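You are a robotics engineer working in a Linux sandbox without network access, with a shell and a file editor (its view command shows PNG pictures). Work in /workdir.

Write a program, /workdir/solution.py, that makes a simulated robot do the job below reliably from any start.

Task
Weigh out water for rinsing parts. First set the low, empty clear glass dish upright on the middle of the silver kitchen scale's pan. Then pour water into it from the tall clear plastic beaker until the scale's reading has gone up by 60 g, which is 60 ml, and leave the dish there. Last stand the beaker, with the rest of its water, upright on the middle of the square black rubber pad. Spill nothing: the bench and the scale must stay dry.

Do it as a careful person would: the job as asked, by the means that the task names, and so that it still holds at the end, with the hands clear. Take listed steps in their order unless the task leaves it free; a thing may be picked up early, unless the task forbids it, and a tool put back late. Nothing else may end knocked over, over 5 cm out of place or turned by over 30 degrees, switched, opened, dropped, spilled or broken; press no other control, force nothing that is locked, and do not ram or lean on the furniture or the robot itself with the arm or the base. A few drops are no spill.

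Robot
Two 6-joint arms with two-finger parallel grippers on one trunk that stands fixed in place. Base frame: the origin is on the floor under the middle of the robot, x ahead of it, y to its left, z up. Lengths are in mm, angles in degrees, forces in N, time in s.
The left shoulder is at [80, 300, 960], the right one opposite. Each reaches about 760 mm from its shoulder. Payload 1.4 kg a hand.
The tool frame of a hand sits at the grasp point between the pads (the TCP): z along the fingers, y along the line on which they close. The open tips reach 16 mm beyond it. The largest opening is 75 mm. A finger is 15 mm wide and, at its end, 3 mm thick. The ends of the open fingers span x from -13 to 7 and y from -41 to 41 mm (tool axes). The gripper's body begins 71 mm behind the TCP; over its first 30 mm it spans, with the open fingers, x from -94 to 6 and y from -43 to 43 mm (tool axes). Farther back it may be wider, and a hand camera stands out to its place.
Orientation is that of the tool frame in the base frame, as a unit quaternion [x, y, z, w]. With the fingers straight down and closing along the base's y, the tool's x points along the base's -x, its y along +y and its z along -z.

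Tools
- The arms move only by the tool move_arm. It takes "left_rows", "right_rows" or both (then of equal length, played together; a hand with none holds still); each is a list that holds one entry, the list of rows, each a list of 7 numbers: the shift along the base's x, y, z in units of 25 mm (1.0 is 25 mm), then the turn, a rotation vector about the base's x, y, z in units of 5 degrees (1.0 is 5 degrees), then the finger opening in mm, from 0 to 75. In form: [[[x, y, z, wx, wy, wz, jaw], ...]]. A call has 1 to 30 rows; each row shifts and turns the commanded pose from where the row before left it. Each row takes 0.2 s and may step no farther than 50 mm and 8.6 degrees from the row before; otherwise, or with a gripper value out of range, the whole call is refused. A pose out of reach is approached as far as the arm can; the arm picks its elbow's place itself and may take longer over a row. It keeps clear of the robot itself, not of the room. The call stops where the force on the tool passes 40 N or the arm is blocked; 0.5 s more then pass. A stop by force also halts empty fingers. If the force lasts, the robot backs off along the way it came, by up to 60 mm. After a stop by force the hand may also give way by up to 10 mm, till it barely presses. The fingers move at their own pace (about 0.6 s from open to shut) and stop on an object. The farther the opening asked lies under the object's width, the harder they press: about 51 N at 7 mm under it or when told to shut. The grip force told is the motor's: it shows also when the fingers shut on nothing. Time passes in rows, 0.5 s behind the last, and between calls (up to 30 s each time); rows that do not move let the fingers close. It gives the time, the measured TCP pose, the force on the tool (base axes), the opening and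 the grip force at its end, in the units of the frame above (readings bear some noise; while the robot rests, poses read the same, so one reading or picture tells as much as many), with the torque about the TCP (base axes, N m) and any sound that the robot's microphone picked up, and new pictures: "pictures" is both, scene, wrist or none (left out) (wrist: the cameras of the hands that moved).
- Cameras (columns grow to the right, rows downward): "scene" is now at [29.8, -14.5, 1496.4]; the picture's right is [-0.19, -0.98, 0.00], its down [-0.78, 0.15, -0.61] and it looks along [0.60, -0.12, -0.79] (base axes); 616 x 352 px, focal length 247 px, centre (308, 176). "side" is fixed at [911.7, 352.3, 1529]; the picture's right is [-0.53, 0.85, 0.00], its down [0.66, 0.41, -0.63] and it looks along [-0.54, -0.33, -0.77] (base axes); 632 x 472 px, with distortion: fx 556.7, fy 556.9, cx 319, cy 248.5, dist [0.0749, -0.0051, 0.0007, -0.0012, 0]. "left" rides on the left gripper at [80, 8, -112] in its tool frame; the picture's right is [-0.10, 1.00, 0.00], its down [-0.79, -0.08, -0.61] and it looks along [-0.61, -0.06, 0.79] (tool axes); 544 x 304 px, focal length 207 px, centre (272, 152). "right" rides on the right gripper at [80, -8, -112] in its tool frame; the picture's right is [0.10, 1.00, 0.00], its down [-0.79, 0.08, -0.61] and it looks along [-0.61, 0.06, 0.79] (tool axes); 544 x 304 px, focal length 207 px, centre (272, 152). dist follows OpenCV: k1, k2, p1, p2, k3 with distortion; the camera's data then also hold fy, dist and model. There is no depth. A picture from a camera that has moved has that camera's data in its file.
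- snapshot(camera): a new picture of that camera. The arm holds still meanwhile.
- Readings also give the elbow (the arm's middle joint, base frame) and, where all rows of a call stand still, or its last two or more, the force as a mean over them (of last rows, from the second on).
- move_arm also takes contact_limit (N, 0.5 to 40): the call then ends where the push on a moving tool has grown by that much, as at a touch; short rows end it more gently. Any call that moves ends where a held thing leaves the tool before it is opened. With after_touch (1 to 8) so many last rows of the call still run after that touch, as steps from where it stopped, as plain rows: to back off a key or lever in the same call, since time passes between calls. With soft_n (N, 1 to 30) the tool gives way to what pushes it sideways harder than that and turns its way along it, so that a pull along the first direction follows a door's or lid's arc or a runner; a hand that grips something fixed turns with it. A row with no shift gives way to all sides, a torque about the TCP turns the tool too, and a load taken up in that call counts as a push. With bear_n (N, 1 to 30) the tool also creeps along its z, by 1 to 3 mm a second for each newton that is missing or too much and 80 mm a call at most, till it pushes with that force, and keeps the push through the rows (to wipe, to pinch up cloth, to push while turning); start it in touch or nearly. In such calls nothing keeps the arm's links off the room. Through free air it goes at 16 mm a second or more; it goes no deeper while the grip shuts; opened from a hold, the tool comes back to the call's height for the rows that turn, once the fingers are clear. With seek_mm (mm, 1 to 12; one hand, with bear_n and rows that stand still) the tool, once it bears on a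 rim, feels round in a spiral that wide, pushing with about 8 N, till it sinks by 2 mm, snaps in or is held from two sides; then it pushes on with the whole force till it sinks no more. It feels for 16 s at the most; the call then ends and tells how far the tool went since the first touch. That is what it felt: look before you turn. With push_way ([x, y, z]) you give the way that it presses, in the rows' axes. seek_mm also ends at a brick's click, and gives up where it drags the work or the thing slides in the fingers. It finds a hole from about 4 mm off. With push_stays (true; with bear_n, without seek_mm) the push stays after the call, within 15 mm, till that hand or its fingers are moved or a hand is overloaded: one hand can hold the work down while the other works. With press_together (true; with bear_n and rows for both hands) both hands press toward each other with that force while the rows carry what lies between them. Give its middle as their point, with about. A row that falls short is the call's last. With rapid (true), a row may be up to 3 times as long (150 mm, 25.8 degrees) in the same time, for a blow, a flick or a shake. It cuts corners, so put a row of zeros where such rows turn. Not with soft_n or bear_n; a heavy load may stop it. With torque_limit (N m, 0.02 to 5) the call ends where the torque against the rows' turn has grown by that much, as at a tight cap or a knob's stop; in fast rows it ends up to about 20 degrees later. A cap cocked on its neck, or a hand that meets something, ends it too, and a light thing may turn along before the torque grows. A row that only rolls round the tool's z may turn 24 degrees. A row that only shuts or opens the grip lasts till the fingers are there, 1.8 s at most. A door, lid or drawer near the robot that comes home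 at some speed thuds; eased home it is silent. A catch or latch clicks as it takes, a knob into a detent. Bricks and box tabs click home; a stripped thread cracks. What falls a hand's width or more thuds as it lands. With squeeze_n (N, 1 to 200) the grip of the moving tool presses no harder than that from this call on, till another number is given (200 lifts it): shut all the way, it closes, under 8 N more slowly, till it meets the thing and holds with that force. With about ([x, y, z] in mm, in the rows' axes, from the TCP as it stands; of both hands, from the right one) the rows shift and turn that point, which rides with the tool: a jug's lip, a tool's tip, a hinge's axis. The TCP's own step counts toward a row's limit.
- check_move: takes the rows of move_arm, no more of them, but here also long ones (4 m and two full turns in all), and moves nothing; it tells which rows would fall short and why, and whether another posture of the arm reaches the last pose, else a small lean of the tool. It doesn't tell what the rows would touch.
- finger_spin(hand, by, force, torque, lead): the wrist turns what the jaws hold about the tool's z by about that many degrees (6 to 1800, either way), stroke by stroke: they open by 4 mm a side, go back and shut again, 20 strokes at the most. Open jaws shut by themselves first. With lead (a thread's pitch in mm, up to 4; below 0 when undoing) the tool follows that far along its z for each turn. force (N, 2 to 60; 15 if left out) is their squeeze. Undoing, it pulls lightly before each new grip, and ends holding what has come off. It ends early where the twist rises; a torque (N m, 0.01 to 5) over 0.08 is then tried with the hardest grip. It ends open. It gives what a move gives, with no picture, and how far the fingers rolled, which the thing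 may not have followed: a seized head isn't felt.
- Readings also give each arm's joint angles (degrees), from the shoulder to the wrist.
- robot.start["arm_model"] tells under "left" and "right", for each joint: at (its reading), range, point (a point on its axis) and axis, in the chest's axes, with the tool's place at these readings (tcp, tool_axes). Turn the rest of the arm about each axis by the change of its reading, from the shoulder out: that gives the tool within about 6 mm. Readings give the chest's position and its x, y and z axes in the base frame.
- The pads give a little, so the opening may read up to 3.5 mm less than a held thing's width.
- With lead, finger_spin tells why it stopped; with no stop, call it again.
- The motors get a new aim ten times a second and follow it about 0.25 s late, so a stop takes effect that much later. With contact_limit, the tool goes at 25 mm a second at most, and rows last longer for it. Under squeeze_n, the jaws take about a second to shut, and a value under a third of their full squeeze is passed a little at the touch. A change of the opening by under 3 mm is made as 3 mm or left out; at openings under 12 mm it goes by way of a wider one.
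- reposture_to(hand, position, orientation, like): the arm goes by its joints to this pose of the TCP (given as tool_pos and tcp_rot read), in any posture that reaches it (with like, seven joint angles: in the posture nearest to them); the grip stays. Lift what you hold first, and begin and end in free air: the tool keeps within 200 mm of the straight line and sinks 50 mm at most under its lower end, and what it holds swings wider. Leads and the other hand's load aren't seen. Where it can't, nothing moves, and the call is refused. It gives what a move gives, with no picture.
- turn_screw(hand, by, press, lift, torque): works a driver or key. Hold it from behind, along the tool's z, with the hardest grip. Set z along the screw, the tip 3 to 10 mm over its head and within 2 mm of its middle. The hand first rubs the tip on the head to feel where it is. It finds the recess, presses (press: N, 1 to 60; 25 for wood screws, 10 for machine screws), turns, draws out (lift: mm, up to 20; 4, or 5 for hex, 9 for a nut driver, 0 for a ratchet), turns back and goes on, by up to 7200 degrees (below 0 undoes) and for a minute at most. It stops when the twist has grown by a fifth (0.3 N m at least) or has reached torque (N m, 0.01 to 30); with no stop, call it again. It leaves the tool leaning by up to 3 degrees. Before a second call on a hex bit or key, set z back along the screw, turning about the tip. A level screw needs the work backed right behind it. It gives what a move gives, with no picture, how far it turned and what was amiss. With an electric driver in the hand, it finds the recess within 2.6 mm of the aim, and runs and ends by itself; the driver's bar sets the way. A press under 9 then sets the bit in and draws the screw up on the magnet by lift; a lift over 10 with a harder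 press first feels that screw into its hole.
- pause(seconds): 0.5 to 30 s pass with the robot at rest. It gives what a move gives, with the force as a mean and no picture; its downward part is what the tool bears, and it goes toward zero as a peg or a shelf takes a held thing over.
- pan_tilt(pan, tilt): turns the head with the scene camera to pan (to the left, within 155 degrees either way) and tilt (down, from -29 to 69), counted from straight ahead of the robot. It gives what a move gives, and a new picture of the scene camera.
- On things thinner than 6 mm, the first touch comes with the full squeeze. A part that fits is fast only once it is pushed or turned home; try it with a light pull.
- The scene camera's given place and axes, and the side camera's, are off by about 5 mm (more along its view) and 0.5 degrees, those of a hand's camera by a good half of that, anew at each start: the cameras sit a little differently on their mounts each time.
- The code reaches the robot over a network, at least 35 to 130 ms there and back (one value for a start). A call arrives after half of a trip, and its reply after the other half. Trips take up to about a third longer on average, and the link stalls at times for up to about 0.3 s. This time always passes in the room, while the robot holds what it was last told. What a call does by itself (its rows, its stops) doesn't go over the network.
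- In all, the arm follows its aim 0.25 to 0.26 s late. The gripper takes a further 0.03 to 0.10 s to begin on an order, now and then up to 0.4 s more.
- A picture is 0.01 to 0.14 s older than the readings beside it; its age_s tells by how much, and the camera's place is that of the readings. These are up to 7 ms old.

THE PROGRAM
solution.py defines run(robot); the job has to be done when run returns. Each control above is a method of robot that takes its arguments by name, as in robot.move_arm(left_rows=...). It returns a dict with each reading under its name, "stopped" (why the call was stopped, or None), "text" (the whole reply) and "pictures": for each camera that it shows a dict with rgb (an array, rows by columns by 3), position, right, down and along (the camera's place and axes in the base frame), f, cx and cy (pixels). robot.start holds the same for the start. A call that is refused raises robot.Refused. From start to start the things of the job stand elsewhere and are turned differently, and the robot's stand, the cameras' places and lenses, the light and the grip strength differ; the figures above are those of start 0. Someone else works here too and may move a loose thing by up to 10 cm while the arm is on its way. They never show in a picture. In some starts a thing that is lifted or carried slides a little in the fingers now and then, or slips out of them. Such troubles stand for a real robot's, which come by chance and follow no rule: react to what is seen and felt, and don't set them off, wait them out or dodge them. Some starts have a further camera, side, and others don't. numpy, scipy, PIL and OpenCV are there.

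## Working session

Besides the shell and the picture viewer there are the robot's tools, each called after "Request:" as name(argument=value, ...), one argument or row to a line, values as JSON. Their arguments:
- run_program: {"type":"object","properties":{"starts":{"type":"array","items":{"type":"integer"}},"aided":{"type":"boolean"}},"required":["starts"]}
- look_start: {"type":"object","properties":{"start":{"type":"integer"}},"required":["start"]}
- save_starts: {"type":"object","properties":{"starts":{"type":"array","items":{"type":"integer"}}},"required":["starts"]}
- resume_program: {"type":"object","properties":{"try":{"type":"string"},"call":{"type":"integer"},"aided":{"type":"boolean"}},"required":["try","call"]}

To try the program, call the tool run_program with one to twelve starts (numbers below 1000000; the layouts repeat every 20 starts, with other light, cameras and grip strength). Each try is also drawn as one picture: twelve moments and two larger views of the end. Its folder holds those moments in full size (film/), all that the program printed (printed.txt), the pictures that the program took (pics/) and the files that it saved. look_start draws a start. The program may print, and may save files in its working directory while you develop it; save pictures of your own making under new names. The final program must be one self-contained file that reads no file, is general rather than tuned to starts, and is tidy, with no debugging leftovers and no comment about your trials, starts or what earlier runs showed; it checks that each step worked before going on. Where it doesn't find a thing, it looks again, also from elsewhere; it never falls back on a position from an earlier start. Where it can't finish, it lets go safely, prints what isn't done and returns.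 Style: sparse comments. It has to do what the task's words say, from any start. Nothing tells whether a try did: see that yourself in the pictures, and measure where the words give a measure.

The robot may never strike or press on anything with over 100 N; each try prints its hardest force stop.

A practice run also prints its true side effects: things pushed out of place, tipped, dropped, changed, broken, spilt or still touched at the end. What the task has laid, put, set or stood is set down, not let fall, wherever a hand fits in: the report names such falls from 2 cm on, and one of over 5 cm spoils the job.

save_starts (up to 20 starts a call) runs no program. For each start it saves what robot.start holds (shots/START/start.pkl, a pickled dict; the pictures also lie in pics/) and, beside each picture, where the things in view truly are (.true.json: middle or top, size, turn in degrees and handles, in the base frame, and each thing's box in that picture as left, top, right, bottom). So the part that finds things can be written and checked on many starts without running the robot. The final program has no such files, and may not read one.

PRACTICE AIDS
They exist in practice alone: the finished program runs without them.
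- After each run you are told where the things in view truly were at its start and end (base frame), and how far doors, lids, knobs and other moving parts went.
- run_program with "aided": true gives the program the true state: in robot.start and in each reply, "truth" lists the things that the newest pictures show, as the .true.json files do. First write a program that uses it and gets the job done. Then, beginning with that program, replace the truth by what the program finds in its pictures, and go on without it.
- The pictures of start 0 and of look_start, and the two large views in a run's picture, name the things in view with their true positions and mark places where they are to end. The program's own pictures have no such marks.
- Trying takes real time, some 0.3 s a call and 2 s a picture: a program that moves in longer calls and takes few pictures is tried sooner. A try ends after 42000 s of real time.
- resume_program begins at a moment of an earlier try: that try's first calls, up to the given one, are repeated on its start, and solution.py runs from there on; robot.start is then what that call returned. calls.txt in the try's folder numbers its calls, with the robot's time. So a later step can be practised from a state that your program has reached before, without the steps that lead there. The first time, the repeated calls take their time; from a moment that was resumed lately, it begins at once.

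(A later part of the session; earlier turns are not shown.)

View /workdir/v/b.png

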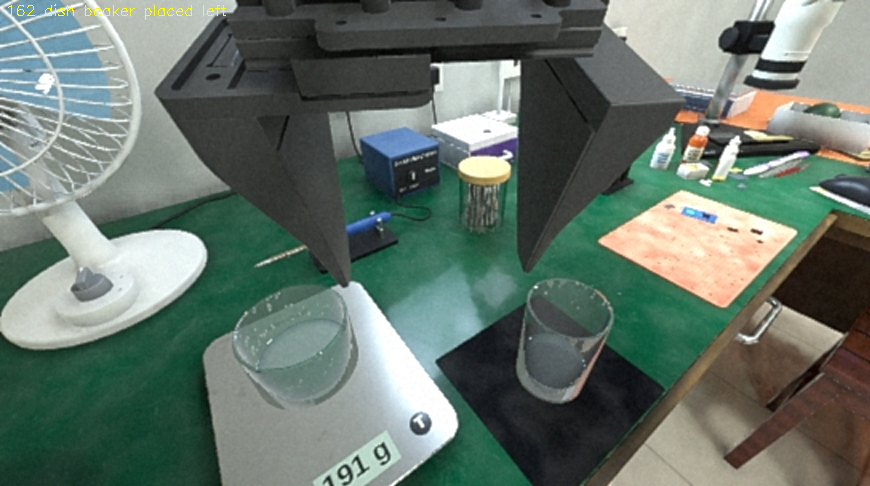

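Request:
run_program(
  starts=[108,109,110,111,112,113,114,115,116,117,118,119],
  aided=true,
)

```text
start 108: the program ran to its end; ended at 255 s after 199 calls; force stops 0; side effects: none; picture: runs/017_start108/film.png
truly, at the start (base frame, mm): glass rinsing dish middle [686.0, -64.0, 790.0], turned -82.0 degrees; kitchen scale pan top [638.0, 130.0, 778.0], turned -90.0 degrees; plastic water beaker middle [484.0, -195.0, 808.0], turned -97.0 degrees; black rubber pad middle [510.0, -50.0, 760.0], turned 180.0 degrees; kitchen scale tare button middle [534.0, 75.0, 779.0], slid to -0.0 (shut 0.0, open 2.0)
truly, at the end (base frame, mm): glass rinsing dish middle [642.0, 132.0, 808.0], turned -50.0 degrees; kitchen scale pan top [638.0, 130.0, 778.0], turned -90.0 degrees; plastic water beaker middle [511.0, -48.0, 809.0], turned -89.0 degrees; black rubber pad middle [510.0, -50.0, 760.0], turned 180.0 degrees; kitchen scale tare button middle [534.0, 75.0, 779.0], slid to -0.0 (shut 0.0, open 2.0); kitchen scale middle [620.0, 130.0, 769.0], turned -90.0 degrees; salmon soldering mat middle [525.0, -398.0, 761.0], turned 180.0 degrees; blue repaired board middle [550.0, -460.0, 764.0], turned -168.0 degrees; yellow oil bottle cap middle [584.0, -618.0, 828.0], turned 180.0 degrees; red precision screwdriver middle [697.0, -425.0, 819.0], turned 180.0 degrees; blue precision screwdriver middle [697.0, -453.0, 819.0], turned 180.0 degrees; yellow precision screwdriver middle [697.0, -481.0, 819.0], turned 180.0 degrees; yellow oil bottle middle [584.0, -618.0, 786.0], turned 180.0 degrees; blue soldering iron middle [805.0, 48.0, 794.0], turned 180.0 degrees; top bench drawer middle [629.0, 171.0, 646.0], slid to 0.0 (shut 0.0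, open 340.0); steel parts dish middle [590.0, 370.0, 781.0], turned 180.0 degrees
truly, parts that move: kitchen scale tare button slides from 0 (shut) to 2 (open) mm: -0 at the start, -0 to -0 on the way, -0 at the end; top bench drawer slides from 0 (shut) to 340 (open) mm: 0 at the start, 0 to 0 on the way, 0 at the end; shallow bench drawer slides from 0 (shut) to 340 (open) mm: 0 at the start, 0 to 0 on the way, 0 at the end; soldering heat knob turns from 0 (shut) to 90 (open) degrees: 0 at the start, 0 to 0 on the way, 0 at the end; left mouse button slides from 0 (shut) to 1 (open) mm: -0 at the start, -0 to -0 on the way, -0 at the end; desk fan speed dial turns from 0 (shut) to 120 (open) degrees: 0 at the start, 0 to 0 on the way, 0 at the end; middle bench drawer slides from 0 (shut) to 340 (open) mm: 0 at the start, 0 to 0 on the way, 0 at the end; desk fan vanes turns from 0 (shut) to 180 (open) degrees: -0 at the start, -0 to -0 on the way, -0 at the end

start 109: the program ran to its end; ended at 221 s after 182 calls; force stops 0; side effects: none; picture: runs/017_start109/film.png
truly, at the start (base frame, mm): glass rinsing dish middle [675.0, -31.0, 790.0], turned -103.0 degrees; kitchen scale pan top [638.0, 130.0, 778.0], turned -90.0 degrees; plastic water beaker middle [528.0, -217.0, 808.0], turned 18.0 degrees; black rubber pad middle [510.0, -50.0, 760.0], turned -180.0 degrees; kitchen scale tare button middle [534.0, 75.0, 779.0], slid to -0.0 (shut 0.0, open 2.0)
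truly, at the end (base frame, mm): glass rinsing dish middle [636.0, 131.0, 808.0], turned -123.0 degrees; kitchen scale pan top [638.0, 130.0, 778.0], turned -90.0 degrees; plastic water beaker middle [510.0, -46.0, 809.0], turned 40.0 degrees; black rubber pad middle [510.0, -50.0, 760.0], turned 180.0 degrees; kitchen scale tare button middle [534.0, 75.0, 779.0], slid to -0.0 (shut 0.0, open 2.0); kitchen scale middle [620.0, 130.0, 769.0], turned -90.0 degrees; square processor chip middle [480.0, -475.0, 763.0], turned -172.0 degrees; black memory chip middle [502.0, -454.0, 763.0], turned -149.0 degrees; salmon soldering mat middle [525.0, -398.0, 761.0], turned -180.0 degrees; blue repaired board middle [550.0, -460.0, 764.0], turned -168.0 degrees; cut shield lid middle [590.0, -450.0, 763.0], turned -103.0 degrees; yellow oil bottle cap middle [585.0, -618.0, 828.0], turned -180.0 degrees; red precision screwdriver middle [697.0, -424.0, 819.0], turned 180.0 degrees; blue precision screwdriver middle [697.0, -452.0, 819.0], turned 180.0 degrees; yellow oil bottle middle [585.0, -618.0, 786.0], turned -180.0 degrees; yellow precision screwdriver middle [697.0, -480.0, 819.0], turned 180.0 degrees
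truly, parts that move: kitchen scale tare button slides from 0 (shut) to 2 (open) mm: -0 at the start, -0 to -0 on the way, -0 at the end; top bench drawer slides from 0 (shut) to 340 (open) mm: 0 at the start, 0 to 0 on the way, 0 at the end; soldering heat knob turns from 0 (shut) to 90 (open) degrees: 0 at the start, 0 to 0 on the way, 0 at the end; desk fan speed dial turns from 0 (shut) to 120 (open) degrees: 0 at the start, 0 to 0 on the way, 0 at the end; desk fan vanes turns from 0 (shut) to 180 (open) degrees: -0 at the start, -0 to -0 on the way, -0 at the end; shallow bench drawer slides from 0 (shut) to 340 (open) mm: 0 at the start, 0 to 0 on the way, 0 at the end; middle bench drawer slides from 0 (shut) to 340 (open) mm: 0 at the start, 0 to 0 on the way, 0 at the end

start 110: the program ran to its end; ended at 224 s after 186 calls; force stops 0; side effects: none; picture: runs/017_start110/film.png
truly, at the start (base frame, mm): glass rinsing dish middle [678.0, -112.0, 790.0], turned 2.0 degrees; kitchen scale pan top [638.0, 80.0, 778.0], turned -90.0 degrees; plastic water beaker middle [522.0, -273.0, 808.0], turned 85.0 degrees; black rubber pad middle [510.0, -100.0, 760.0], turned 180.0 degrees; steel parts dish middle [590.0, 320.0, 781.0], turned 180.0 degrees; kitchen scale tare button middle [534.0, 25.0, 779.0], slid to -0.0 (shut 0.0, open 2.0); masking tape middle [570.0, 550.0, 772.0], turned 180.0 degrees; salmon soldering mat middle [525.0, -448.0, 761.0], turned 180.0 degrees
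truly, at the end (base frame, mm): glass rinsing dish middle [638.0, 77.0, 808.0], turned 19.0 degrees; kitchen scale pan top [638.0, 80.0, 778.0], turned -90.0 degrees; plastic water beaker middle [511.0, -98.0, 809.0], turned 84.0 degrees; black rubber pad middle [510.0, -100.0, 760.0], turned 180.0 degrees; kitchen scale tare button middle [534.0, 25.0, 779.0], slid to -0.0 (shut 0.0, open 2.0); kitchen scale middle [620.0, 80.0, 769.0], turned -90.0 degrees; salmon soldering mat middle [525.0, -448.0, 761.0], turned 180.0 degrees; blue repaired board middle [550.0, -510.0, 764.0], turned -168.0 degrees; cut shield lid middle [590.0, -500.0, 763.0], turned -103.0 degrees; red precision screwdriver middle [697.0, -475.0, 819.0], turned 180.0 degrees; blue precision screwdriver middle [697.0, -503.0, 819.0], turned 180.0 degrees; yellow precision screwdriver middle [697.0, -531.0, 819.0], turned 180.0 degrees; blue soldering iron middle [805.0, -2.0, 794.0], turned 180.0 degrees; yellow oil bottle cap middle [584.0, -668.0, 828.0], turned 180.0 degrees; steel parts dish middle [590.0, 320.0, 781.0], turned 180.0 degrees; top bench drawer middle [629.0, 121.0, 646.0], slid to 0.0 (shut 0.0, open 340.0)
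truly, parts that move: kitchen scale tare button slides from 0 (shut) to 2 (open) mm: -0 at the start, -0 to -0 on the way, -0 at the end; top bench drawer slides from 0 (shut) to 340 (open) mm: 0 at the start, 0 to 0 on the way, 0 at the end; shallow bench drawer slides from 0 (shut) to 340 (open) mm: 0 at the start, 0 to 0 on the way, 0 at the end; soldering heat knob turns from 0 (shut) to 90 (open) degrees: 0 at the start, 0 to 0 on the way, 0 at the end; desk fan speed dial turns from 0 (shut) to 120 (open) degrees: 0 at the start, 0 to 0 on the way, 0 at the end; middle bench drawer slides from 0 (shut) to 340 (open) mm: 0 at the start, 0 to 0 on the way, 0 at the end; desk fan vanes turns from 0 (shut) to 180 (open) degrees: -0 at the start, -0 to -0 on the way, -0 at the end

start 111: the program ran to its end; ended at 198 s after 151 calls; force stops 0; side effects: none; picture: runs/017_start111/film.png
truly, at the start (base frame, mm): glass rinsing dish middle [601.0, -27.0, 790.0], turned -99.0 degrees; kitchen scale pan top [588.0, 130.0, 778.0], turned -90.0 degrees; plastic water beaker middle [467.0, -215.0, 808.0], turned 66.0 degrees; black rubber pad middle [447.0, -66.0, 760.0], turned 100.0 degrees; kitchen scale tare button middle [484.0, 75.0, 779.0], slid to -0.0 (shut 0.0, open 2.0); salmon soldering mat middle [475.0, -398.0, 761.0], turned 180.0 degrees; kitchen scale middle [570.0, 130.0, 769.0], turned -90.0 degrees; square processor chip middle [430.0, -475.0, 763.0], turned -172.0 degrees
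truly, at the end (base frame, mm): glass rinsing dish middle [590.0, 128.0, 808.0], turned -84.0 degrees; kitchen scale pan top [588.0, 130.0, 778.0], turned -90.0 degrees; plastic water beaker middle [447.0, -66.0, 809.0], turned 68.0 degrees; black rubber pad middle [447.0, -66.0, 760.0], turned 100.0 degrees; kitchen scale tare button middle [484.0, 75.0, 779.0], slid to -0.0 (shut 0.0, open 2.0); kitchen scale middle [570.0, 130.0, 769.0], turned -90.0 degrees; salmon soldering mat middle [475.0, -398.0, 761.0], turned 180.0 degrees; blue repaired board middle [500.0, -460.0, 764.0], turned -168.0 degrees; red precision screwdriver middle [647.0, -425.0, 819.0], turned 180.0 degrees; blue precision screwdriver middle [647.0, -453.0, 819.0], turned 180.0 degrees; yellow oil bottle cap middle [534.0, -618.0, 828.0], turned 180.0 degrees; yellow precision screwdriver middle [647.0, -481.0, 819.0], turned 180.0 degrees; yellow oil bottle middle [534.0, -618.0, 786.0], turned 180.0 degrees; black driver stand middle [645.0, -450.0, 781.0], turned 180.0 degrees; blue soldering iron middle [755.0, 48.0, 794.0], turned 180.0 degrees; glue bottle cap middle [631.0, -595.0, 824.0], turned 180.0 degrees
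truly, parts that move: kitchen scale tare button slides from 0 (shut) to 2 (open) mm: -0 at the start, -0 to -0 on the way, -0 at the end; shallow bench drawer slides from 0 (shut) to 340 (open) mm: 0 at the start, 0 to 0 on the way, 0 at the end; soldering heat knob turns from 0 (shut) to 90 (open) degrees: 0 at the start, 0 to 0 on the way, 0 at the end; top bench drawer slides from 0 (shut) to 340 (open) mm: 0 at the start, 0 to 0 on the way, 0 at the end; left mouse button slides from 0 (shut) to 1 (open) mm: -0 at the start, -0 to -0 on the way, -0 at the end; curing start key slides from 0 (shut) to 2 (open) mm: -0 at the start, -0 to -0 on the way, -0 at the end; desk fan speed dial turns from 0 (shut) to 120 (open) degrees: 0 at the start, 0 to 0 on the way, 0 at the end; middle bench drawer slides from 0 (shut) to 340 (open) mm: 0 at the start, 0 to 0 on the way, 0 at the end

start 112: the program ran to its end; ended at 288 s after 214 calls; force stops 0; side effects: none; picture: runs/017_start112/film.png
truly, at the start (base frame, mm): glass rinsing dish middle [687.0, -27.0, 790.0], turned 2.0 degrees; kitchen scale pan top [638.0, 180.0, 778.0], turned -90.0 degrees; plastic water beaker middle [494.0, -174.0, 808.0], turned 64.0 degrees; black rubber pad middle [514.0, -17.0, 760.0], turned 85.0 degrees; kitchen scale tare button middle [534.0, 125.0, 779.0], slid to -0.0 (shut 0.0, open 2.0)
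truly, at the end (base frame, mm): glass rinsing dish middle [688.0, -17.0, 790.0], turned 15.0 degrees; kitchen scale pan top [638.0, 180.0, 778.0], turned -90.0 degrees; plastic water beaker middle [494.0, -174.0, 808.0], turned 64.0 degrees; black rubber pad middle [514.0, -17.0, 760.0], turned 85.0 degrees; salmon soldering mat middle [525.0, -348.0, 761.0], turned 180.0 degrees; blue repaired board middle [550.0, -410.0, 764.0], turned -168.0 degrees; yellow oil bottle cap middle [584.0, -568.0, 828.0], turned 180.0 degrees; steel parts dish middle [590.0, 420.0, 781.0], turned 180.0 degrees; amber flux bottle cap middle [599.0, -618.0, 820.0], turned 180.0 degrees; blue precision screwdriver middle [697.0, -403.0, 819.0], turned 180.0 degrees; yellow precision screwdriver middle [697.0, -431.0, 819.0], turned 180.0 degrees; red precision screwdriver middle [697.0, -375.0, 819.0], turned 180.0 degrees; black computer mouse middle [423.0, -674.0, 777.0], turned 158.0 degrees; patterned cloth scrap middle [399.0, -670.0, 760.0], its own corners [[475.0, -656.0, 760.0], [364.0, -601.0, 760.0], [323.0, -684.0, 760.0], [435.0, -738.0, 760.0]], 100% lying open; white flux paste tub middle [624.0, -552.0, 769.0], turned 152.0 degrees; rosin bottle cap middle [650.0, -598.0, 829.0], turned 180.0 degrees
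truly, parts that move: kitchen scale tare button slides from 0 (shut) to 2 (open) mm: -0 at the start, -0 to -0 on the way, -0 at the end; left mouse button slides from 0 (shut) to 1 (open) mm: -0 at the start, -0 to -0 on the way, -0 at the end; shallow bench drawer slides from 0 (shut) to 340 (open) mm: 0 at the start, 0 to 0 on the way, 0 at the end; soldering heat knob turns from 0 (shut) to 90 (open) degrees: 0 at the start, 0 to 0 on the way, 0 at the end; top bench drawer slides from 0 (shut) to 340 (open) mm: 0 at the start, 0 to 0 on the way, 0 at the end
FAILED

start 113: the program ran to its end; ended at 284 s after 221 calls; force stops 0; side effects: none; picture: runs/017_start113/film.png
truly, at the start (base frame, mm): glass rinsing dish middle [681.0, -126.0, 790.0], turned -89.0 degrees; kitchen scale pan top [638.0, 80.0, 778.0], turned -90.0 degrees; plastic water beaker middle [571.0, -247.0, 808.0], turned -106.0 degrees; black rubber pad middle [510.0, -100.0, 760.0], turned 180.0 degrees; steel parts dish middle [590.0, 320.0, 781.0], turned 180.0 degrees; kitchen scale tare button middle [534.0, 25.0, 779.0], slid to -0.0 (shut 0.0, open 2.0); masking tape middle [570.0, 550.0, 772.0], turned 180.0 degrees
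truly, at the end (base frame, mm): glass rinsing dish middle [644.0, 82.0, 808.0], turned -75.0 degrees; kitchen scale pan top [638.0, 80.0, 778.0], turned -90.0 degrees; plastic water beaker middle [508.0, -98.0, 809.0], turned -70.0 degrees; black rubber pad middle [510.0, -100.0, 760.0], turned 180.0 degrees; kitchen scale tare button middle [534.0, 25.0, 779.0], slid to -0.0 (shut 0.0, open 2.0); kitchen scale middle [620.0, 80.0, 769.0], turned -90.0 degrees; salmon soldering mat middle [525.0, -448.0, 761.0], turned 180.0 degrees; black memory chip middle [502.0, -504.0, 763.0], turned -149.0 degrees; square processor chip middle [480.0, -525.0, 763.0], turned -172.0 degrees; blue repaired board middle [550.0, -510.0, 764.0], turned -168.0 degrees; cut shield lid middle [590.0, -500.0, 763.0], turned -103.0 degrees; top bench drawer middle [629.0, 121.0, 646.0], slid to 0.0 (shut 0.0, open 340.0); steel parts dish middle [590.0, 320.0, 781.0], turned 180.0 degrees; red precision screwdriver middle [697.0, -475.0, 819.0], turned 180.0 degrees; blue precision screwdriver middle [697.0, -503.0, 819.0], turned 180.0 degrees; blue soldering iron middle [805.0, -2.0, 794.0], turned 180.0 degrees
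truly, parts that move: kitchen scale tare button slides from 0 (shut) to 2 (open) mm: -0 at the start, -0 to -0 on the way, -0 at the end; top bench drawer slides from 0 (shut) to 340 (open) mm: 0 at the start, 0 to 0 on the way, 0 at the end; soldering heat knob turns from 0 (shut) to 90 (open) degrees: 0 at the start, 0 to 0 on the way, 0 at the end; curing start key slides from 0 (shut) to 2 (open) mm: -0 at the start, -0 to -0 on the way, -0 at the end; middle bench drawer slides from 0 (shut) to 340 (open) mm: 0 at the start, 0 to 0 on the way, 0 at the end; desk fan speed dial turns from 0 (shut) to 120 (open) degrees: 0 at the start, 0 to 0 on the way, 0 at the end; desk fan vanes turns from 0 (shut) to 180 (open) degrees: -0 at the start, -0 to -0 on the way, -0 at the end; shallow bench drawer slides from 0 (shut) to 340 (open) mm: 0 at the start, 0 to 0 on the way, 0 at the end

start 114: the program ran to its end; ended at 176 s after 137 calls; force stops 0; side effects: none; picture: runs/017_start114/film.png
truly, at the start (base frame, mm): glass rinsing dish middle [582.0, -40.0, 790.0], turned 90.0 degrees; kitchen scale pan top [588.0, 180.0, 778.0], turned -90.0 degrees; plastic water beaker middle [507.0, -171.0, 808.0], turned 59.0 degrees; black rubber pad middle [447.0, -5.0, 760.0], turned -98.0 degrees; kitchen scale tare button middle [484.0, 125.0, 779.0], slid to -0.0 (shut 0.0, open 2.0); salmon soldering mat middle [475.0, -348.0, 761.0], turned 180.0 degrees; black memory chip middle [452.0, -404.0, 763.0], turned -149.0 degrees; square processor chip middle [430.0, -425.0, 763.0], turned -172.0 degrees; kitchen scale middle [570.0, 180.0, 769.0], turned -90.0 degrees; blue repaired board middle [500.0, -410.0, 764.0], turned -168.0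 degrees; cut shield lid middle [540.0, -400.0, 763.0], turned -103.0 degrees
truly, at the end (base frame, mm): glass rinsing dish middle [587.0, 180.0, 808.0], turned 110.0 degrees; kitchen scale pan top [588.0, 180.0, 778.0], turned -90.0 degrees; plastic water beaker middle [446.0, -4.0, 809.0], turned 49.0 degrees; black rubber pad middle [447.0, -5.0, 760.0], turned -98.0 degrees; kitchen scale tare button middle [484.0, 125.0, 779.0], slid to -0.0 (shut 0.0, open 2.0); kitchen scale middle [570.0, 180.0, 769.0], turned -90.0 degrees; square processor chip middle [430.0, -425.0, 763.0], turned -172.0 degrees; blue repaired board middle [500.0, -410.0, 764.0], turned -168.0 degrees; salmon soldering mat middle [475.0, -348.0, 761.0], turned 180.0 degrees; yellow oil bottle cap middle [534.0, -568.0, 828.0], turned 180.0 degrees; cut shield lid middle [540.0, -400.0, 763.0], turned -103.0 degrees; yellow oil bottle middle [534.0, -568.0, 786.0], turned 180.0 degrees; blue precision screwdriver middle [647.0, -403.0, 819.0], turned 180.0 degrees; yellow precision screwdriver middle [647.0, -431.0, 819.0], turned 180.0 degrees; red precision screwdriver middle [647.0, -375.0, 819.0], turned 180.0 degrees; small shield plate middle [499.0, -574.0, 760.0], turned 180.0 degrees
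truly, parts that move: kitchen scale tare button slides from 0 (shut) to 2 (open) mm: -0 at the start, -0 to -0 on the way, -0 at the end; top bench drawer slides from 0 (shut) to 340 (open) mm: 0 at the start, 0 to 0 on the way, 0 at the end; desk fan vanes turns from 0 (shut) to 180 (open) degrees: -0 at the start, -0 to -0 on the way, -0 at the end; shallow bench drawer slides from 0 (shut) to 340 (open) mm: 0 at the start, 0 to 0 on the way, 0 at the end; soldering heat knob turns from 0 (shut) to 90 (open) degrees: 0 at the start, 0 to 0 on the way, 0 at the end; desk fan speed dial turns from 0 (shut) to 120 (open) degrees: 0 at the start, 0 to 0 on the way, 0 at the end; middle bench drawer slides from 0 (shut) to 340 (open) mm: 0 at the start, 0 to 0 on the way, 0 at the end

start 115: the program ran to its end; ended at 248 s after 192 calls; force stops 0; side effects: none; picture: runs/017_start115/film.png
truly, at the start (base frame, mm): glass rinsing dish middle [673.0, -46.0, 790.0], turned -68.0 degrees; kitchen scale pan top [638.0, 130.0, 778.0], turned -90.0 degrees; plastic water beaker middle [536.0, -179.0, 808.0], turned -106.0 degrees; black rubber pad middle [510.0, -50.0, 760.0], turned 180.0 degrees; kitchen scale tare button middle [534.0, 75.0, 779.0], slid to -0.0 (shut 0.0, open 2.0)
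truly, at the end (base frame, mm): glass rinsing dish middle [640.0, 130.0, 808.0], turned -66.0 degrees; kitchen scale pan top [638.0, 130.0, 778.0], turned -90.0 degrees; plastic water beaker middle [506.0, -48.0, 809.0], turned -98.0 degrees; black rubber pad middle [510.0, -50.0, 760.0], turned 180.0 degrees; kitchen scale tare button middle [534.0, 75.0, 779.0], slid to -0.0 (shut 0.0, open 2.0); kitchen scale middle [620.0, 130.0, 769.0], turned -90.0 degrees; square processor chip middle [480.0, -475.0, 763.0], turned -172.0 degrees; salmon soldering mat middle [525.0, -398.0, 761.0], turned 180.0 degrees; blue repaired board middle [550.0, -460.0, 764.0], turned -168.0 degrees; cut shield lid middle [590.0, -450.0, 763.0], turned -103.0 degrees; yellow oil bottle cap middle [584.0, -618.0, 828.0], turned 180.0 degrees; red precision screwdriver middle [697.0, -425.0, 819.0], turned 180.0 degrees; blue precision screwdriver middle [697.0, -453.0, 819.0], turned 180.0 degrees; yellow precision screwdriver middle [697.0, -481.0, 819.0], turned 180.0 degrees; yellow oil bottle middle [584.0, -618.0, 786.0], turned 180.0 degrees; small shield plate middle [549.0, -624.0, 760.0], turned 180.0 degrees
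truly, parts that move: kitchen scale tare button slides from 0 (shut) to 2 (open) mm: -0 at the start, -0 to -0 on the way, -0 at the end; soldering heat knob turns from 0 (shut) to 90 (open) degrees: 0 at the start, 0 to 0 on the way, 0 at the end; top bench drawer slides from 0 (shut) to 340 (open) mm: 0 at the start, 0 to 0 on the way, 0 at the end; desk fan speed dial turns from 0 (shut) to 120 (open) degrees: 0 at the start, 0 to 0 on the way, 0 at the end; middle bench drawer slides from 0 (shut) to 340 (open) mm: 0 at the start, 0 to 0 on the way, 0 at the end; desk fan vanes turns from 0 (shut) to 180 (open) degrees: -0 at the start, -0 to -0 on the way, -0 at the end; shallow bench drawer slides from 0 (shut) to 340 (open) mm: 0 at the start, 0 to 0 on the way, 0 at the end

start 116: the program ran to its end; ended at 252 s after 181 calls; force stops 0; side effects: none; picture: runs/017_start116/film.png
truly, at the start (base frame, mm): glass rinsing dish middle [648.0, -158.0, 790.0], turned 7.0 degrees; kitchen scale pan top [638.0, 130.0, 778.0], turned -90.0 degrees; plastic water beaker middle [496.0, -189.0, 808.0], turned 28.0 degrees; black rubber pad middle [508.0, -62.0, 760.0], turned 3.0 degrees; steel parts dish middle [590.0, 370.0, 781.0], turned 180.0 degrees; kitchen scale tare button middle [534.0, 75.0, 779.0], slid to -0.0 (shut 0.0, open 2.0); salmon soldering mat middle [525.0, -398.0, 761.0], turned 180.0 degrees; kitchen scale middle [620.0, 130.0, 769.0], turned -90.0 degrees; square processor chip middle [480.0, -475.0, 763.0], turned -172.0 degrees
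truly, at the end (base frame, mm): glass rinsing dish middle [636.0, 136.0, 808.0], turned 52.0 degrees; kitchen scale pan top [638.0, 130.0, 778.0], turned -90.0 degrees; plastic water beaker middle [508.0, -63.0, 809.0], turned 38.0 degrees; black rubber pad middle [508.0, -62.0, 760.0], turned 3.0 degrees; kitchen scale tare button middle [534.0, 75.0, 779.0], slid to -0.0 (shut 0.0, open 2.0); kitchen scale middle [620.0, 130.0, 769.0], turned -90.0 degrees; salmon soldering mat middle [525.0, -398.0, 761.0], turned 180.0 degrees; blue repaired board middle [550.0, -460.0, 764.0], turned -168.0 degrees; cut shield lid middle [590.0, -450.0, 763.0], turned -103.0 degrees; yellow oil bottle cap middle [584.0, -618.0, 828.0], turned 180.0 degrees; red precision screwdriver middle [697.0, -425.0, 819.0], turned 180.0 degrees; blue precision screwdriver middle [697.0, -453.0, 819.0], turned 180.0 degrees; yellow precision screwdriver middle [697.0, -481.0, 819.0], turned 180.0 degrees; yellow oil bottle middle [584.0, -618.0, 786.0], turned 180.0 degrees; blue soldering iron middle [805.0, 48.0, 794.0], turned 180.0 degrees; top bench drawer middle [629.0, 171.0, 646.0], slid to 0.0 (shut 0.0, open 340.0)
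truly, parts that move: kitchen scale tare button slides from 0 (shut) to 2 (open) mm: -0 at the start, -0 to -0 on the way, -0 at the end; soldering heat knob turns from 0 (shut) to 90 (open) degrees: 0 at the start, 0 to 0 on the way, 0 at the end; top bench drawer slides from 0 (shut) to 340 (open) mm: 0 at the start, 0 to 0 on the way, 0 at the end; shallow bench drawer slides from 0 (shut) to 340 (open) mm: 0 at the start, 0 to 0 on the way, 0 at the end; desk fan speed dial turns from 0 (shut) to 120 (open) degrees: 0 at the start, 0 to 0 on the way, 0 at the end; middle bench drawer slides from 0 (shut) to 340 (open) mm: 0 at the start, 0 to 0 on the way, 0 at the end; desk fan vanes turns from 0 (shut) to 180 (open) degrees: -0 at the start, -0 to -0 on the way, -0 at the end

start 117: the program ran to its end; ended at 218 s after 183 calls; force stops 0; side effects: none; picture: runs/017_start117/film.png
truly, at the start (base frame, mm): glass rinsing dish middle [698.0, -57.0, 790.0], turned 80.0 degrees; kitchen scale pan top [688.0, 130.0, 778.0], turned -90.0 degrees; plastic water beaker middle [514.0, -230.0, 808.0], turned -20.0 degrees; black rubber pad middle [560.0, -50.0, 760.0], turned 180.0 degrees; kitchen scale tare button middle [584.0, 75.0, 779.0], slid to -0.0 (shut 0.0, open 2.0)
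truly, at the end (base frame, mm): glass rinsing dish middle [687.0, 130.0, 808.0], turned 101.0 degrees; kitchen scale pan top [688.0, 130.0, 778.0], turned -90.0 degrees; plastic water beaker middle [557.0, -50.0, 809.0], turned -6.0 degrees; black rubber pad middle [560.0, -50.0, 760.0], turned 180.0 degrees; kitchen scale tare button middle [584.0, 75.0, 779.0], slid to -0.0 (shut 0.0, open 2.0); kitchen scale middle [670.0, 130.0, 769.0], turned -90.0 degrees; salmon soldering mat middle [575.0, -398.0, 761.0], turned 180.0 degrees; blue repaired board middle [600.0, -460.0, 764.0], turned -168.0 degrees; steel parts dish middle [640.0, 370.0, 781.0], turned 180.0 degrees; top bench drawer middle [679.0, 171.0, 646.0], slid to 0.0 (shut 0.0, open 340.0); yellow oil bottle cap middle [634.0, -618.0, 828.0], turned 180.0 degrees; blue soldering iron middle [855.0, 48.0, 794.0], turned 180.0 degrees; yellow oil bottle middle [634.0, -618.0, 786.0], turned 180.0 degrees; black computer mouse middle [473.0, -724.0, 777.0], turned 158.0 degrees; left mouse button middle [501.0, -721.0, 781.0], slid to -0.0 (shut 0.0, open 1.0); patterned cloth scrap middle [449.0, -720.0, 760.0], its own corners [[525.0, -706.0, 760.0], [414.0, -651.0, 760.0], [373.0, -734.0, 760.0], [485.0, -788.0, 760.0]], 100% lying open
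truly, parts that move: kitchen scale tare button slides from 0 (shut) to 2 (open) mm: -0 at the start, -0 to -0 on the way, -0 at the end; top bench drawer slides from 0 (shut) to 340 (open) mm: 0 at the start, 0 to 0 on the way, 0 at the end; left mouse button slides from 0 (shut) to 1 (open) mm: -0 at the start, -0 to -0 on the way, -0 at the end; shallow bench drawer slides from 0 (shut) to 340 (open) mm: 0 at the start, 0 to 0 on the way, 0 at the end; soldering heat knob turns from 0 (shut) to 90 (open) degrees: 0 at the start, 0 to 0 on the way, 0 at the end; desk fan speed dial turns from 0 (shut) to 120 (open) degrees: 0 at the start, 0 to 0 on the way, 0 at the end; middle bench drawer slides from 0 (shut) to 340 (open) mm: 0 at the start, 0 to 0 on the way, 0 at the end; desk fan vanes turns from 0 (shut) to 180 (open) degrees: -0 at the start, -0 to -0 on the way, -0 at the end

start 118: the program ran to its end; ended at 181 s after 149 calls; force stops 0; side effects: none; picture: runs/017_start118/film.png
truly, at the start (base frame, mm): glass rinsing dish middle [598.0, -22.0, 790.0], turned -90.0 degrees; kitchen scale pan top [588.0, 130.0, 778.0], turned -90.0 degrees; plastic water beaker middle [462.0, -215.0, 808.0], turned -165.0 degrees; black rubber pad middle [460.0, -50.0, 760.0], turned 180.0 degrees; kitchen scale tare button middle [484.0, 75.0, 779.0], slid to -0.0 (shut 0.0, open 2.0); salmon soldering mat middle [475.0, -398.0, 761.0], turned 180.0 degrees; kitchen scale middle [570.0, 130.0, 769.0], turned -90.0 degrees; black memory chip middle [452.0, -454.0, 763.0], turned -149.0 degrees; square processor chip middle [430.0, -475.0, 763.0], turned -172.0 degrees
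truly, at the end (base frame, mm): glass rinsing dish middle [585.0, 130.0, 808.0], turned -79.0 degrees; kitchen scale pan top [588.0, 130.0, 778.0], turned -90.0 degrees; plastic water beaker middle [461.0, -53.0, 809.0], turned -161.0 degrees; black rubber pad middle [460.0, -50.0, 760.0], turned 180.0 degrees; kitchen scale tare button middle [484.0, 75.0, 779.0], slid to -0.0 (shut 0.0, open 2.0); kitchen scale middle [570.0, 130.0, 769.0], turned -90.0 degrees; salmon soldering mat middle [475.0, -398.0, 761.0], turned 180.0 degrees; blue repaired board middle [500.0, -460.0, 764.0], turned -168.0 degrees; cut shield lid middle [540.0, -450.0, 763.0], turned -103.0 degrees; red precision screwdriver middle [647.0, -425.0, 819.0], turned 180.0 degrees; yellow oil bottle cap middle [534.0, -618.0, 828.0], turned 180.0 degrees; blue precision screwdriver middle [647.0, -453.0, 819.0], turned 180.0 degrees; yellow precision screwdriver middle [647.0, -481.0, 819.0], turned 180.0 degrees; yellow oil bottle middle [534.0, -618.0, 786.0], turned 180.0 degrees; black driver stand middle [645.0, -450.0, 781.0], turned 180.0 degrees; blue soldering iron middle [755.0, 48.0, 794.0], turned 180.0 degrees
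truly, parts that move: kitchen scale tare button slides from 0 (shut) to 2 (open) mm: -0 at the start, -0 to -0 on the way, -0 at the end; shallow bench drawer slides from 0 (shut) to 340 (open) mm: 0 at the start, 0 to 0 on the way, 0 at the end; soldering heat knob turns from 0 (shut) to 90 (open) degrees: 0 at the start, 0 to 0 on the way, 0 at the end; top bench drawer slides from 0 (shut) to 340 (open) mm: 0 at the start, 0 to 0 on the way, 0 at the end; desk fan speed dial turns from 0 (shut) to 120 (open) degrees: 0 at the start, 0 to 0 on the way, 0 at the end; desk fan vanes turns from 0 (shut) to 180 (open) degrees: -0 at the start, -0 to -0 on the way, -0 at the end; middle bench drawer slides from 0 (shut) to 340 (open) mm: 0 at the start, 0 to 0 on the way, 0 at the end

start 119: the program ran to its end; ended at 234 s after 194 calls; force stops 0; side effects: none; picture: runs/017_start119/film.png
truly, at the start (base frame, mm): glass rinsing dish middle [635.0, -29.0, 790.0], turned 64.0 degrees; kitchen scale pan top [588.0, 130.0, 778.0], turned -90.0 degrees; plastic water beaker middle [475.0, -176.0, 808.0], turned -8.0 degrees; black rubber pad middle [460.0, -50.0, 760.0], turned 180.0 degrees; kitchen scale tare button middle [484.0, 75.0, 779.0], slid to -0.0 (shut 0.0, open 2.0); kitchen scale middle [570.0, 130.0, 769.0], turned -90.0 degrees; salmon soldering mat middle [475.0, -398.0, 761.0], turned 180.0 degrees
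truly, at the end (base frame, mm): glass rinsing dish middle [593.0, 128.0, 808.0], turned 76.0 degrees; kitchen scale pan top [588.0, 130.0, 778.0], turned -90.0 degrees; plastic water beaker middle [459.0, -49.0, 809.0], turned 1.0 degrees; black rubber pad middle [460.0, -50.0, 760.0], turned 180.0 degrees; kitchen scale tare button middle [484.0, 75.0, 779.0], slid to -0.0 (shut 0.0, open 2.0); kitchen scale middle [570.0, 130.0, 769.0], turned -90.0 degrees; salmon soldering mat middle [475.0, -398.0, 761.0], turned 180.0 degrees; blue repaired board middle [500.0, -460.0, 764.0], turned -168.0 degrees; red precision screwdriver middle [647.0, -425.0, 819.0], turned 180.0 degrees; blue precision screwdriver middle [647.0, -453.0, 819.0], turned 180.0 degrees; yellow precision screwdriver middle [647.0, -481.0, 819.0], turned 180.0 degrees; yellow oil bottle middle [534.0, -618.0, 786.0], turned 180.0 degrees; black driver stand middle [645.0, -450.0, 781.0], turned 180.0 degrees; glue bottle cap middle [631.0, -595.0, 824.0], turned 180.0 degrees; blue soldering iron middle [755.0, 48.0, 794.0], turned 180.0 degrees; white flux paste tub middle [574.0, -602.0, 769.0], turned 152.0 degrees
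truly, parts that move: kitchen scale tare button slides from 0 (shut) to 2 (open) mm: -0 at the start, -0 to -0 on the way, -0 at the end; top bench drawer slides from 0 (shut) to 340 (open) mm: 0 at the start, 0 to 0 on the way, 0 at the end; soldering heat knob turns from 0 (shut) to 90 (open) degrees: 0 at the start, 0 to 0 on the way, 0 at the end; desk fan speed dial turns from 0 (shut) to 120 (open) degrees: 0 at the start, 0 to 0 on the way, 0 at the end; desk fan vanes turns from 0 (shut) to 180 (open) degrees: -0 at the start, -0 to -0 on the way, -0 at the end; left mouse button slides from 0 (shut) to 1 (open) mm: -0 at the start, -0 to -0 on the way, -0 at the end; shallow bench drawer slides from 0 (shut) to 340 (open) mm: 0 at the start, 0 to 0 on the way, 0 at the end; middle bench drawer slides from 0 (shut) to 340 (open) mm: 0 at the start, 0 to 0 on the way, 0 at the end
```

```bash
cd /workdir && python3 sm.py runs/017_start*
```

```text
== 017_start108 | take dish l 10.8; NONE dish spot@26 -0.0; take dish r 13.1; TROUBLE 57 the right arm can't reach that far; take beaker l 14.0; POURED 66; OFF BY beaker [11.6 -9.5 0. ]; shows None; take beaker l 14.0; OFF BY beaker [3. 2. 0.]; shows None; OFF BY dish [5.6 1.3 0. ]; OFF BY beaker [3.1 1.9 0. ]; shows 6; UNDONE ['66 g are poured, not 60'] | pulses 0/40 16/40 50/37 | min {'guess': 0.43, 'sure': 0.18, 'spot': -0.0, 'held': 0.23} uncal 3
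== 017_start109 | take dish l 13.4; OFF BY dish [-0.4 -0.5 0. ]; shows None; take beaker l 14.0; POURED 71; SLIDE beaker@130 51>59; OFF BY beaker [12. -6. 0.]; shows None; take beaker l 14.0; OFF BY beaker [2.5 3. 0. ]; shows None; OFF BY dish [-0.6 -0.8 0. ]; OFF BY beaker [2.4 3. 0. ]; shows 1; UNDONE ['71 g are poured, not 60'] | pulses 0/40 13/40 58/40 | min {'guess': 0.41, 'sure': 0.23, 'spot': 0.18, 'held': 0.27} uncal 0
== 017_start110 | take dish r 14.0; OFF BY dish [ 2.3 -0.9 0. ]; shows None; take beaker l 12.7; POURED 60; OFF BY beaker [12.9 -5.9 0. ]; shows None; take beaker l 14.0; OFF BY beaker [3.5 1. 0. ]; shows None; OFF BY dish [ 1.6 -4.2 0. ]; OFF BY beaker [2.6 0.9 0. ]; shows 0; UNDONE [] | pulses 0/40 25/40 32/30 3/3 | min {'guess': 0.43, 'sure': 0.25, 'spot': 0.13, 'held': 0.31} uncal 1
== 017_start111 | take dish l 14.0; take dish r 14.0; OFF BY dish [ 3. -0.8 0. ]; shows None; take beaker l 14.0; POURED 59; OFF BY beaker [ 1.5 -0.9 0. ]; shows None; OFF BY dish [ 3.5 -2.8 0. ]; OFF BY beaker [ 2. -0.9 0. ]; shows None; UNDONE [] | pulses 0/40 25/40 34/30 | min {'guess': 0.48, 'sure': 0.2, 'spot': 0.09, 'held': 0.43} uncal 0
== 017_start112 | take dish l 13.6; NONE dish spot@26 -0.01; take dish l 13.6; NONE dish spot@36 -0.09; take dish l 13.6; NONE dish spot@46 -0.05; take dish l 13.6; NONE dish spot@56 -0.14; take dish l 13.6; NONE dish spot@64 -0.02; take dish l 13.6; NONE dish spot@74 -0.13; take dish l 13.6; NONE dish spot@87 -0.1; take dish l 13.6; NONE dish spot@97 -0.0; take dish l 13.6; NONE dish spot@107 -0.06; take dish l 13.6; NONE dish spot@116 -0.02; take dish l 13.6; NONE dish spot@129 -0.02; take dish l 13.6; NONE dish spot@144 -0.03; take dish l 13.6; NONE dish spot@154 -0.01; take dish l 13.6; NONE dish spot@164 -0.01; take dish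 l 13.6; NONE dish spot@173 -0.01; take dish l 13.6; NONE dish spot@183 -0.03; take dish l 13.6; NONE dish spot@193 -0.01; take dish l 13.6; NONE dish spot@202 -0.02; take dish l 13.6; ERR dish spot@212 [ 91.2 -28.6   0. ]; <run_path>.GiveUp: no arm can bring the dish to its place; UNDONE ['the dish is not on the middle of the pan', '0 g are poured, not 60', 'the beaker is not on the middle | pulses  | min {'guess': 0.43, 'sure': 0.21, 'spot': -0.14} uncal 22
== 017_start113 | take dish r 14.0; OFF BY dish [6.8 2.4 0. ]; shows None; take beaker r 13.4; take beaker l 14.0; POURED 64;  ! 169 None ["left hand out of reach, approached as far as the arm can: row 1 (row 1: the arm can't take that ; TROUBLE 169 the left arm stopped: out of reach; take beaker l 14.0; OFF BY beaker [0. 0.6 0. ]; shows None; OFF BY dish [6.7 1.5 0. ]; OFF BY beaker [-1.4 0. 0. ]; shows 194; UNDONE ['64 g are poured, not 60'] | pulses 0/40 18/40 46/36 | min {'guess': 0.45, 'sure': 0.22, 'spot': 0.21, 'held': 0.23} uncal 1
== 017_start114 | take dish l 14.0; OFF BY dish [ 0.9 -0.4 0. ]; shows None; take beaker l 14.0; POURED 60; OFF BY beaker [ 0.1 -0.5 0. ]; shows None; OFF BY dish [ 1.5 -1.2 0. ]; OFF BY beaker [ 0.6 -0.5 0. ]; shows 190; UNDONE [] | pulses 0/40 25/40 35/30 | min {'guess': 0.45, 'sure': 0.16, 'spot': 0.23, 'held': 0.38} uncal 0
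== 017_start115 | take dish r 14.0; TROUBLE 39 the place for the dish has moved; aside [627.9 126.2 797. 66.7] [640. -20. 760.]; take dish l 14.0; OFF BY dish [ 3.5 -1.5 0. ]; shows None; take beaker l 14.0; POURED 61; OFF BY beaker [0.1 1.4 0. ]; shows None; OFF BY dish [ 3.1 -1.3 0. ]; OFF BY beaker [0.1 0.9 0. ]; shows 1; UNDONE [] | pulses 0/40 23/40 38/31 | min {'guess': 0.43, 'sure': 0.18, 'spot': 0.18, 'held': 0.41} uncal 3
== 017_start116 | take dish r 13.6; OFF BY dish [-1.9 6.3 0. ]; shows None; take beaker l 14.0; POURED 59; TROUBLE 119 there is no room to set the beaker down; aside [652. 231.3 797. -41. ] [ 494. -190. 760.]; take beaker l 14.0; OFF BY beaker [ 2. -1.9 0. ]; shows None; OFF BY dish [-1.1 6.9 0. ]; OFF BY beaker [ 2. -2. 0.]; shows 89; UNDONE [] | pulses 0/40 25/40 34/30 | min {'guess': 0.39, 'sure': 0.23, 'spot': 0.14, 'held': 0.43} uncal 5
== 017_start117 | take dish r 14.0; take dish l 14.0; OFF BY dish [-0.9 -2.2 0. ]; shows None; take beaker l 14.0; POURED 60; OFF BY beaker [-1. -1. 0.]; shows None; OFF BY dish [-0.7 -0.8 0. ]; OFF BY beaker [-0.6 -1. 0. ]; shows 190; UNDONE [] | pulses 0/40 27/40 26/28 7/7 | min {'guess': 0.46, 'sure': 0.17, 'spot': 0.16, 'held': 0.37} uncal 0
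== 017_start118 | take dish l 14.0; OFF BY dish [-0.6 -1.5 0. ]; shows None; take beaker l 14.0; POURED 59; OFF BY beaker [ 3.5 -3. 0. ]; shows None; OFF BY dish [-1.3 -1.8 0. ]; OFF BY beaker [ 4. -3.5 0. ]; shows 9; UNDONE [] | pulses 0/40 26/40 29/29 4/5 | min {'guess': 0.44, 'sure': 0.18, 'spot': 0.15, 'held': 0.35} uncal 1
== 017_start119 | take dish l 14.0; OFF BY dish [ 6.3 -3.3 0. ]; shows None; take beaker l 14.0; POURED 59; HELDERR@151 [-10.1   1.4  -0.1]; HELDERR@155 [-10.3   5.6   1.3]; OFF BY beaker [ 10.5 -10.5 0. ]; shows None; take beaker l 13.8; OFF BY beaker [2. 1. 0.]; shows None; OFF BY dish [ 6.1 -2.6 0. ]; OFF BY beaker [2. 1. 0.]; shows None; UNDONE [] | pulses 0/40 20/40 37/34 1/3 1/2 | min {'guess': 0.53, 'sure': 0.28, 'spot': 0.07, 'held': 0.18} uncal 5
```

```bash
cd /workdir && cut -c1-220 runs/017_start112/dbg.txt | grep -v '^  look' | head -70
```

```text
beaker 12 guess 0.43 [ 496. -176.  760.] err [-4.3  3.6 -0.5] tilt 0
beaker 14 sure 0.21 [ 495.  -177.5  760. ] err [-5.1  2.4 -0.5] tilt 0
dish 14 guess 0.47 [688. -32. 760.] err [-5.1  0.9  0. ] tilt 0
dish 16 sure 0.29 [692.  -28.5 760. ] err [-1.5  3.8  0. ] tilt 0
take dish left 13.6 [ 0.  43.5 52. ] 61 -9
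dish 19 spot 0.27 [690. -31. 760.] err [-3.4  1.7  0. ] tilt 0
dish 22 spot 0.25 [692.5 -29.5 760. ] err [-0.5  2.8  0. ] tilt 0
dish 26 spot -0.01 None 
take dish left 13.6 [ 0.  43.5 52. ] 61 -10
dish 29 spot 0.29 [691.5 -30.  760. ] err [-1.6  2.5  0. ] tilt 0
dish 32 spot 0.3 [692.  -30.5 760. ] err [-1.   1.9  0. ] tilt 0
dish 36 spot -0.09 None 
take dish left 13.6 [ 0.  43.5 52. ] 61 -10
dish 39 spot 0.27 [692. -30. 760.] err [-1.2  2.6  0. ] tilt 0
dish 42 spot 0.27 [691. -30. 760.] err [-2.3  2.5  0. ] tilt 0
dish 46 spot -0.05 None 
take dish left 13.6 [ 0.  43.5 52. ] 61 -10
dish 49 spot 0.28 [693.  -30.5 760. ] err [-0.4  2.2  0. ] tilt 0
dish 52 spot 0.28 [692. -31. 760.] err [-1.5  1.6  0. ] tilt 0
dish 56 spot -0.14 None 
take dish left 13.6 [ 0.  43.5 52. ] 61 -10
dish 59 spot 0.29 [692. -30. 760.] err [-1.6  2.7  0. ] tilt 0
dish 62 spot 0.29 [691.5 -30.5 760. ] err [-2.   2.2  0. ] tilt 0
dish 64 spot -0.02 None 
take dish left 13.6 [ 0.  43.5 52. ] 61 -10
dish 67 spot 0.29 [692.  -30.5 760. ] err [-1.6  2.3  0. ] tilt 0
dish 70 spot 0.29 [690. -31. 760.] err [-3.6  1.7  0. ] tilt 0
dish 74 spot -0.13 None 
take dish left 13.6 [ 0.  43.5 52. ] 61 -10
dish 77 spot 0.26 [691.  -30.5 760. ] err [-2.7  2.3  0. ] tilt 0
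dish 80 spot 0.27 [691.  -31.5 760. ] err [-2.7  1.3  0. ] tilt 0
dish 84 spot 0.01 [692.5 -39.  760. ] err [-1.2 -6.2  0. ] tilt 0
dish 87 spot -0.1 None 
take dish left 13.6 [ 0.  43.5 52. ] 61 -10
dish 90 spot 0.3 [693.5 -30.  760. ] err [-0.3  1.9  0. ] tilt 0
dish 93 spot 0.25 [690. -31. 760.] err [-3.8  0.8  0. ] tilt 0
dish 97 spot -0.0 None 
take dish left 13.6 [ 0.  43.5 52. ] 61 -10
dish 100 spot 0.27 [694.5 -30.5 760. ] err [0.6 1.4 0. ] tilt 0
dish 103 spot 0.32 [690.5 -31.  760. ] err [-3.5  1.   0. ] tilt 0
dish 107 spot -0.06 None 
take dish left 13.6 [ 0.  43.5 52. ] 61 -10
dish 110 spot 0.28 [692.5 -30.5 760. ] err [-1.5  1.5  0. ] tilt 0
dish 113 spot 0.28 [690.5 -31.  760. ] err [-3.5  1.   0. ] tilt 0
dish 116 spot -0.02 None 
take dish left 13.6 [ 0.  43.5 52. ] 61 -10
dish 119 spot 0.25 [695. -31. 760.] err [0.9 1.1 0. ] tilt 0
dish 122 spot 0.3 [690. -31. 760.] err [-4.1  1.1  0. ] tilt 0
dish 125 spot 0.0 [690. -38. 760.] err [-4.1 -5.9  0. ] tilt 0
dish 129 spot -0.02 None 
take dish left 13.6 [ 0.  43.5 52. ] 61 -10
dish 132 spot 0.3 [695.5 -26.  760. ] err [1.3 2.2 0. ] tilt 0
dish 135 spot 0.28 [690.5 -26.5 760. ] err [-3.7  1.7  0. ] tilt 0
dish 138 spot 0.01 [690.5 -33.  760. ] err [-3.7 -4.8  0. ] tilt 0
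dish 144 spot -0.03 None 
take dish left 13.6 [ 0.  43.5 52. ] 61 -10
dish 147 spot 0.27 [694. -25. 760.] err [-1.3 -1.7  0. ] tilt 0
dish 150 spot 0.31 [692.  -21.5 760. ] err [-3.3  1.7  0. ] tilt 0
dish 154 spot -0.01 None 
take dish left 13.6 [ 0.  43.5 52. ] 61 -9
dish 157 spot 0.31 [696.5 -22.  760. ] err [1.2 1.3 0. ] tilt 0
dish 160 spot 0.28 [692.  -21.5 760. ] err [-3.3  1.8  0. ] tilt 0
dish 164 spot -0.01 None 
take dish left 13.6 [ 0.  43.5 52. ] 61 -9
dish 167 spot 0.28 [697. -22. 760.] err [1.7 1.3 0. ] tilt 0
dish 170 spot 0.29 [691.5 -21.  760. ] err [-3.8  2.3  0. ] tilt 0
dish 173 spot -0.01 None 
take dish left 13.6 [ 0.  43.5 52. ] 61 -9
dish 176 spot 0.29 [697. -22. 760.] err [1.7 1.3 0. ] tilt 0
dish 179 spot 0.3 [692. -22. 760.] err [-3.3  1.3  0. ] tilt 0
```

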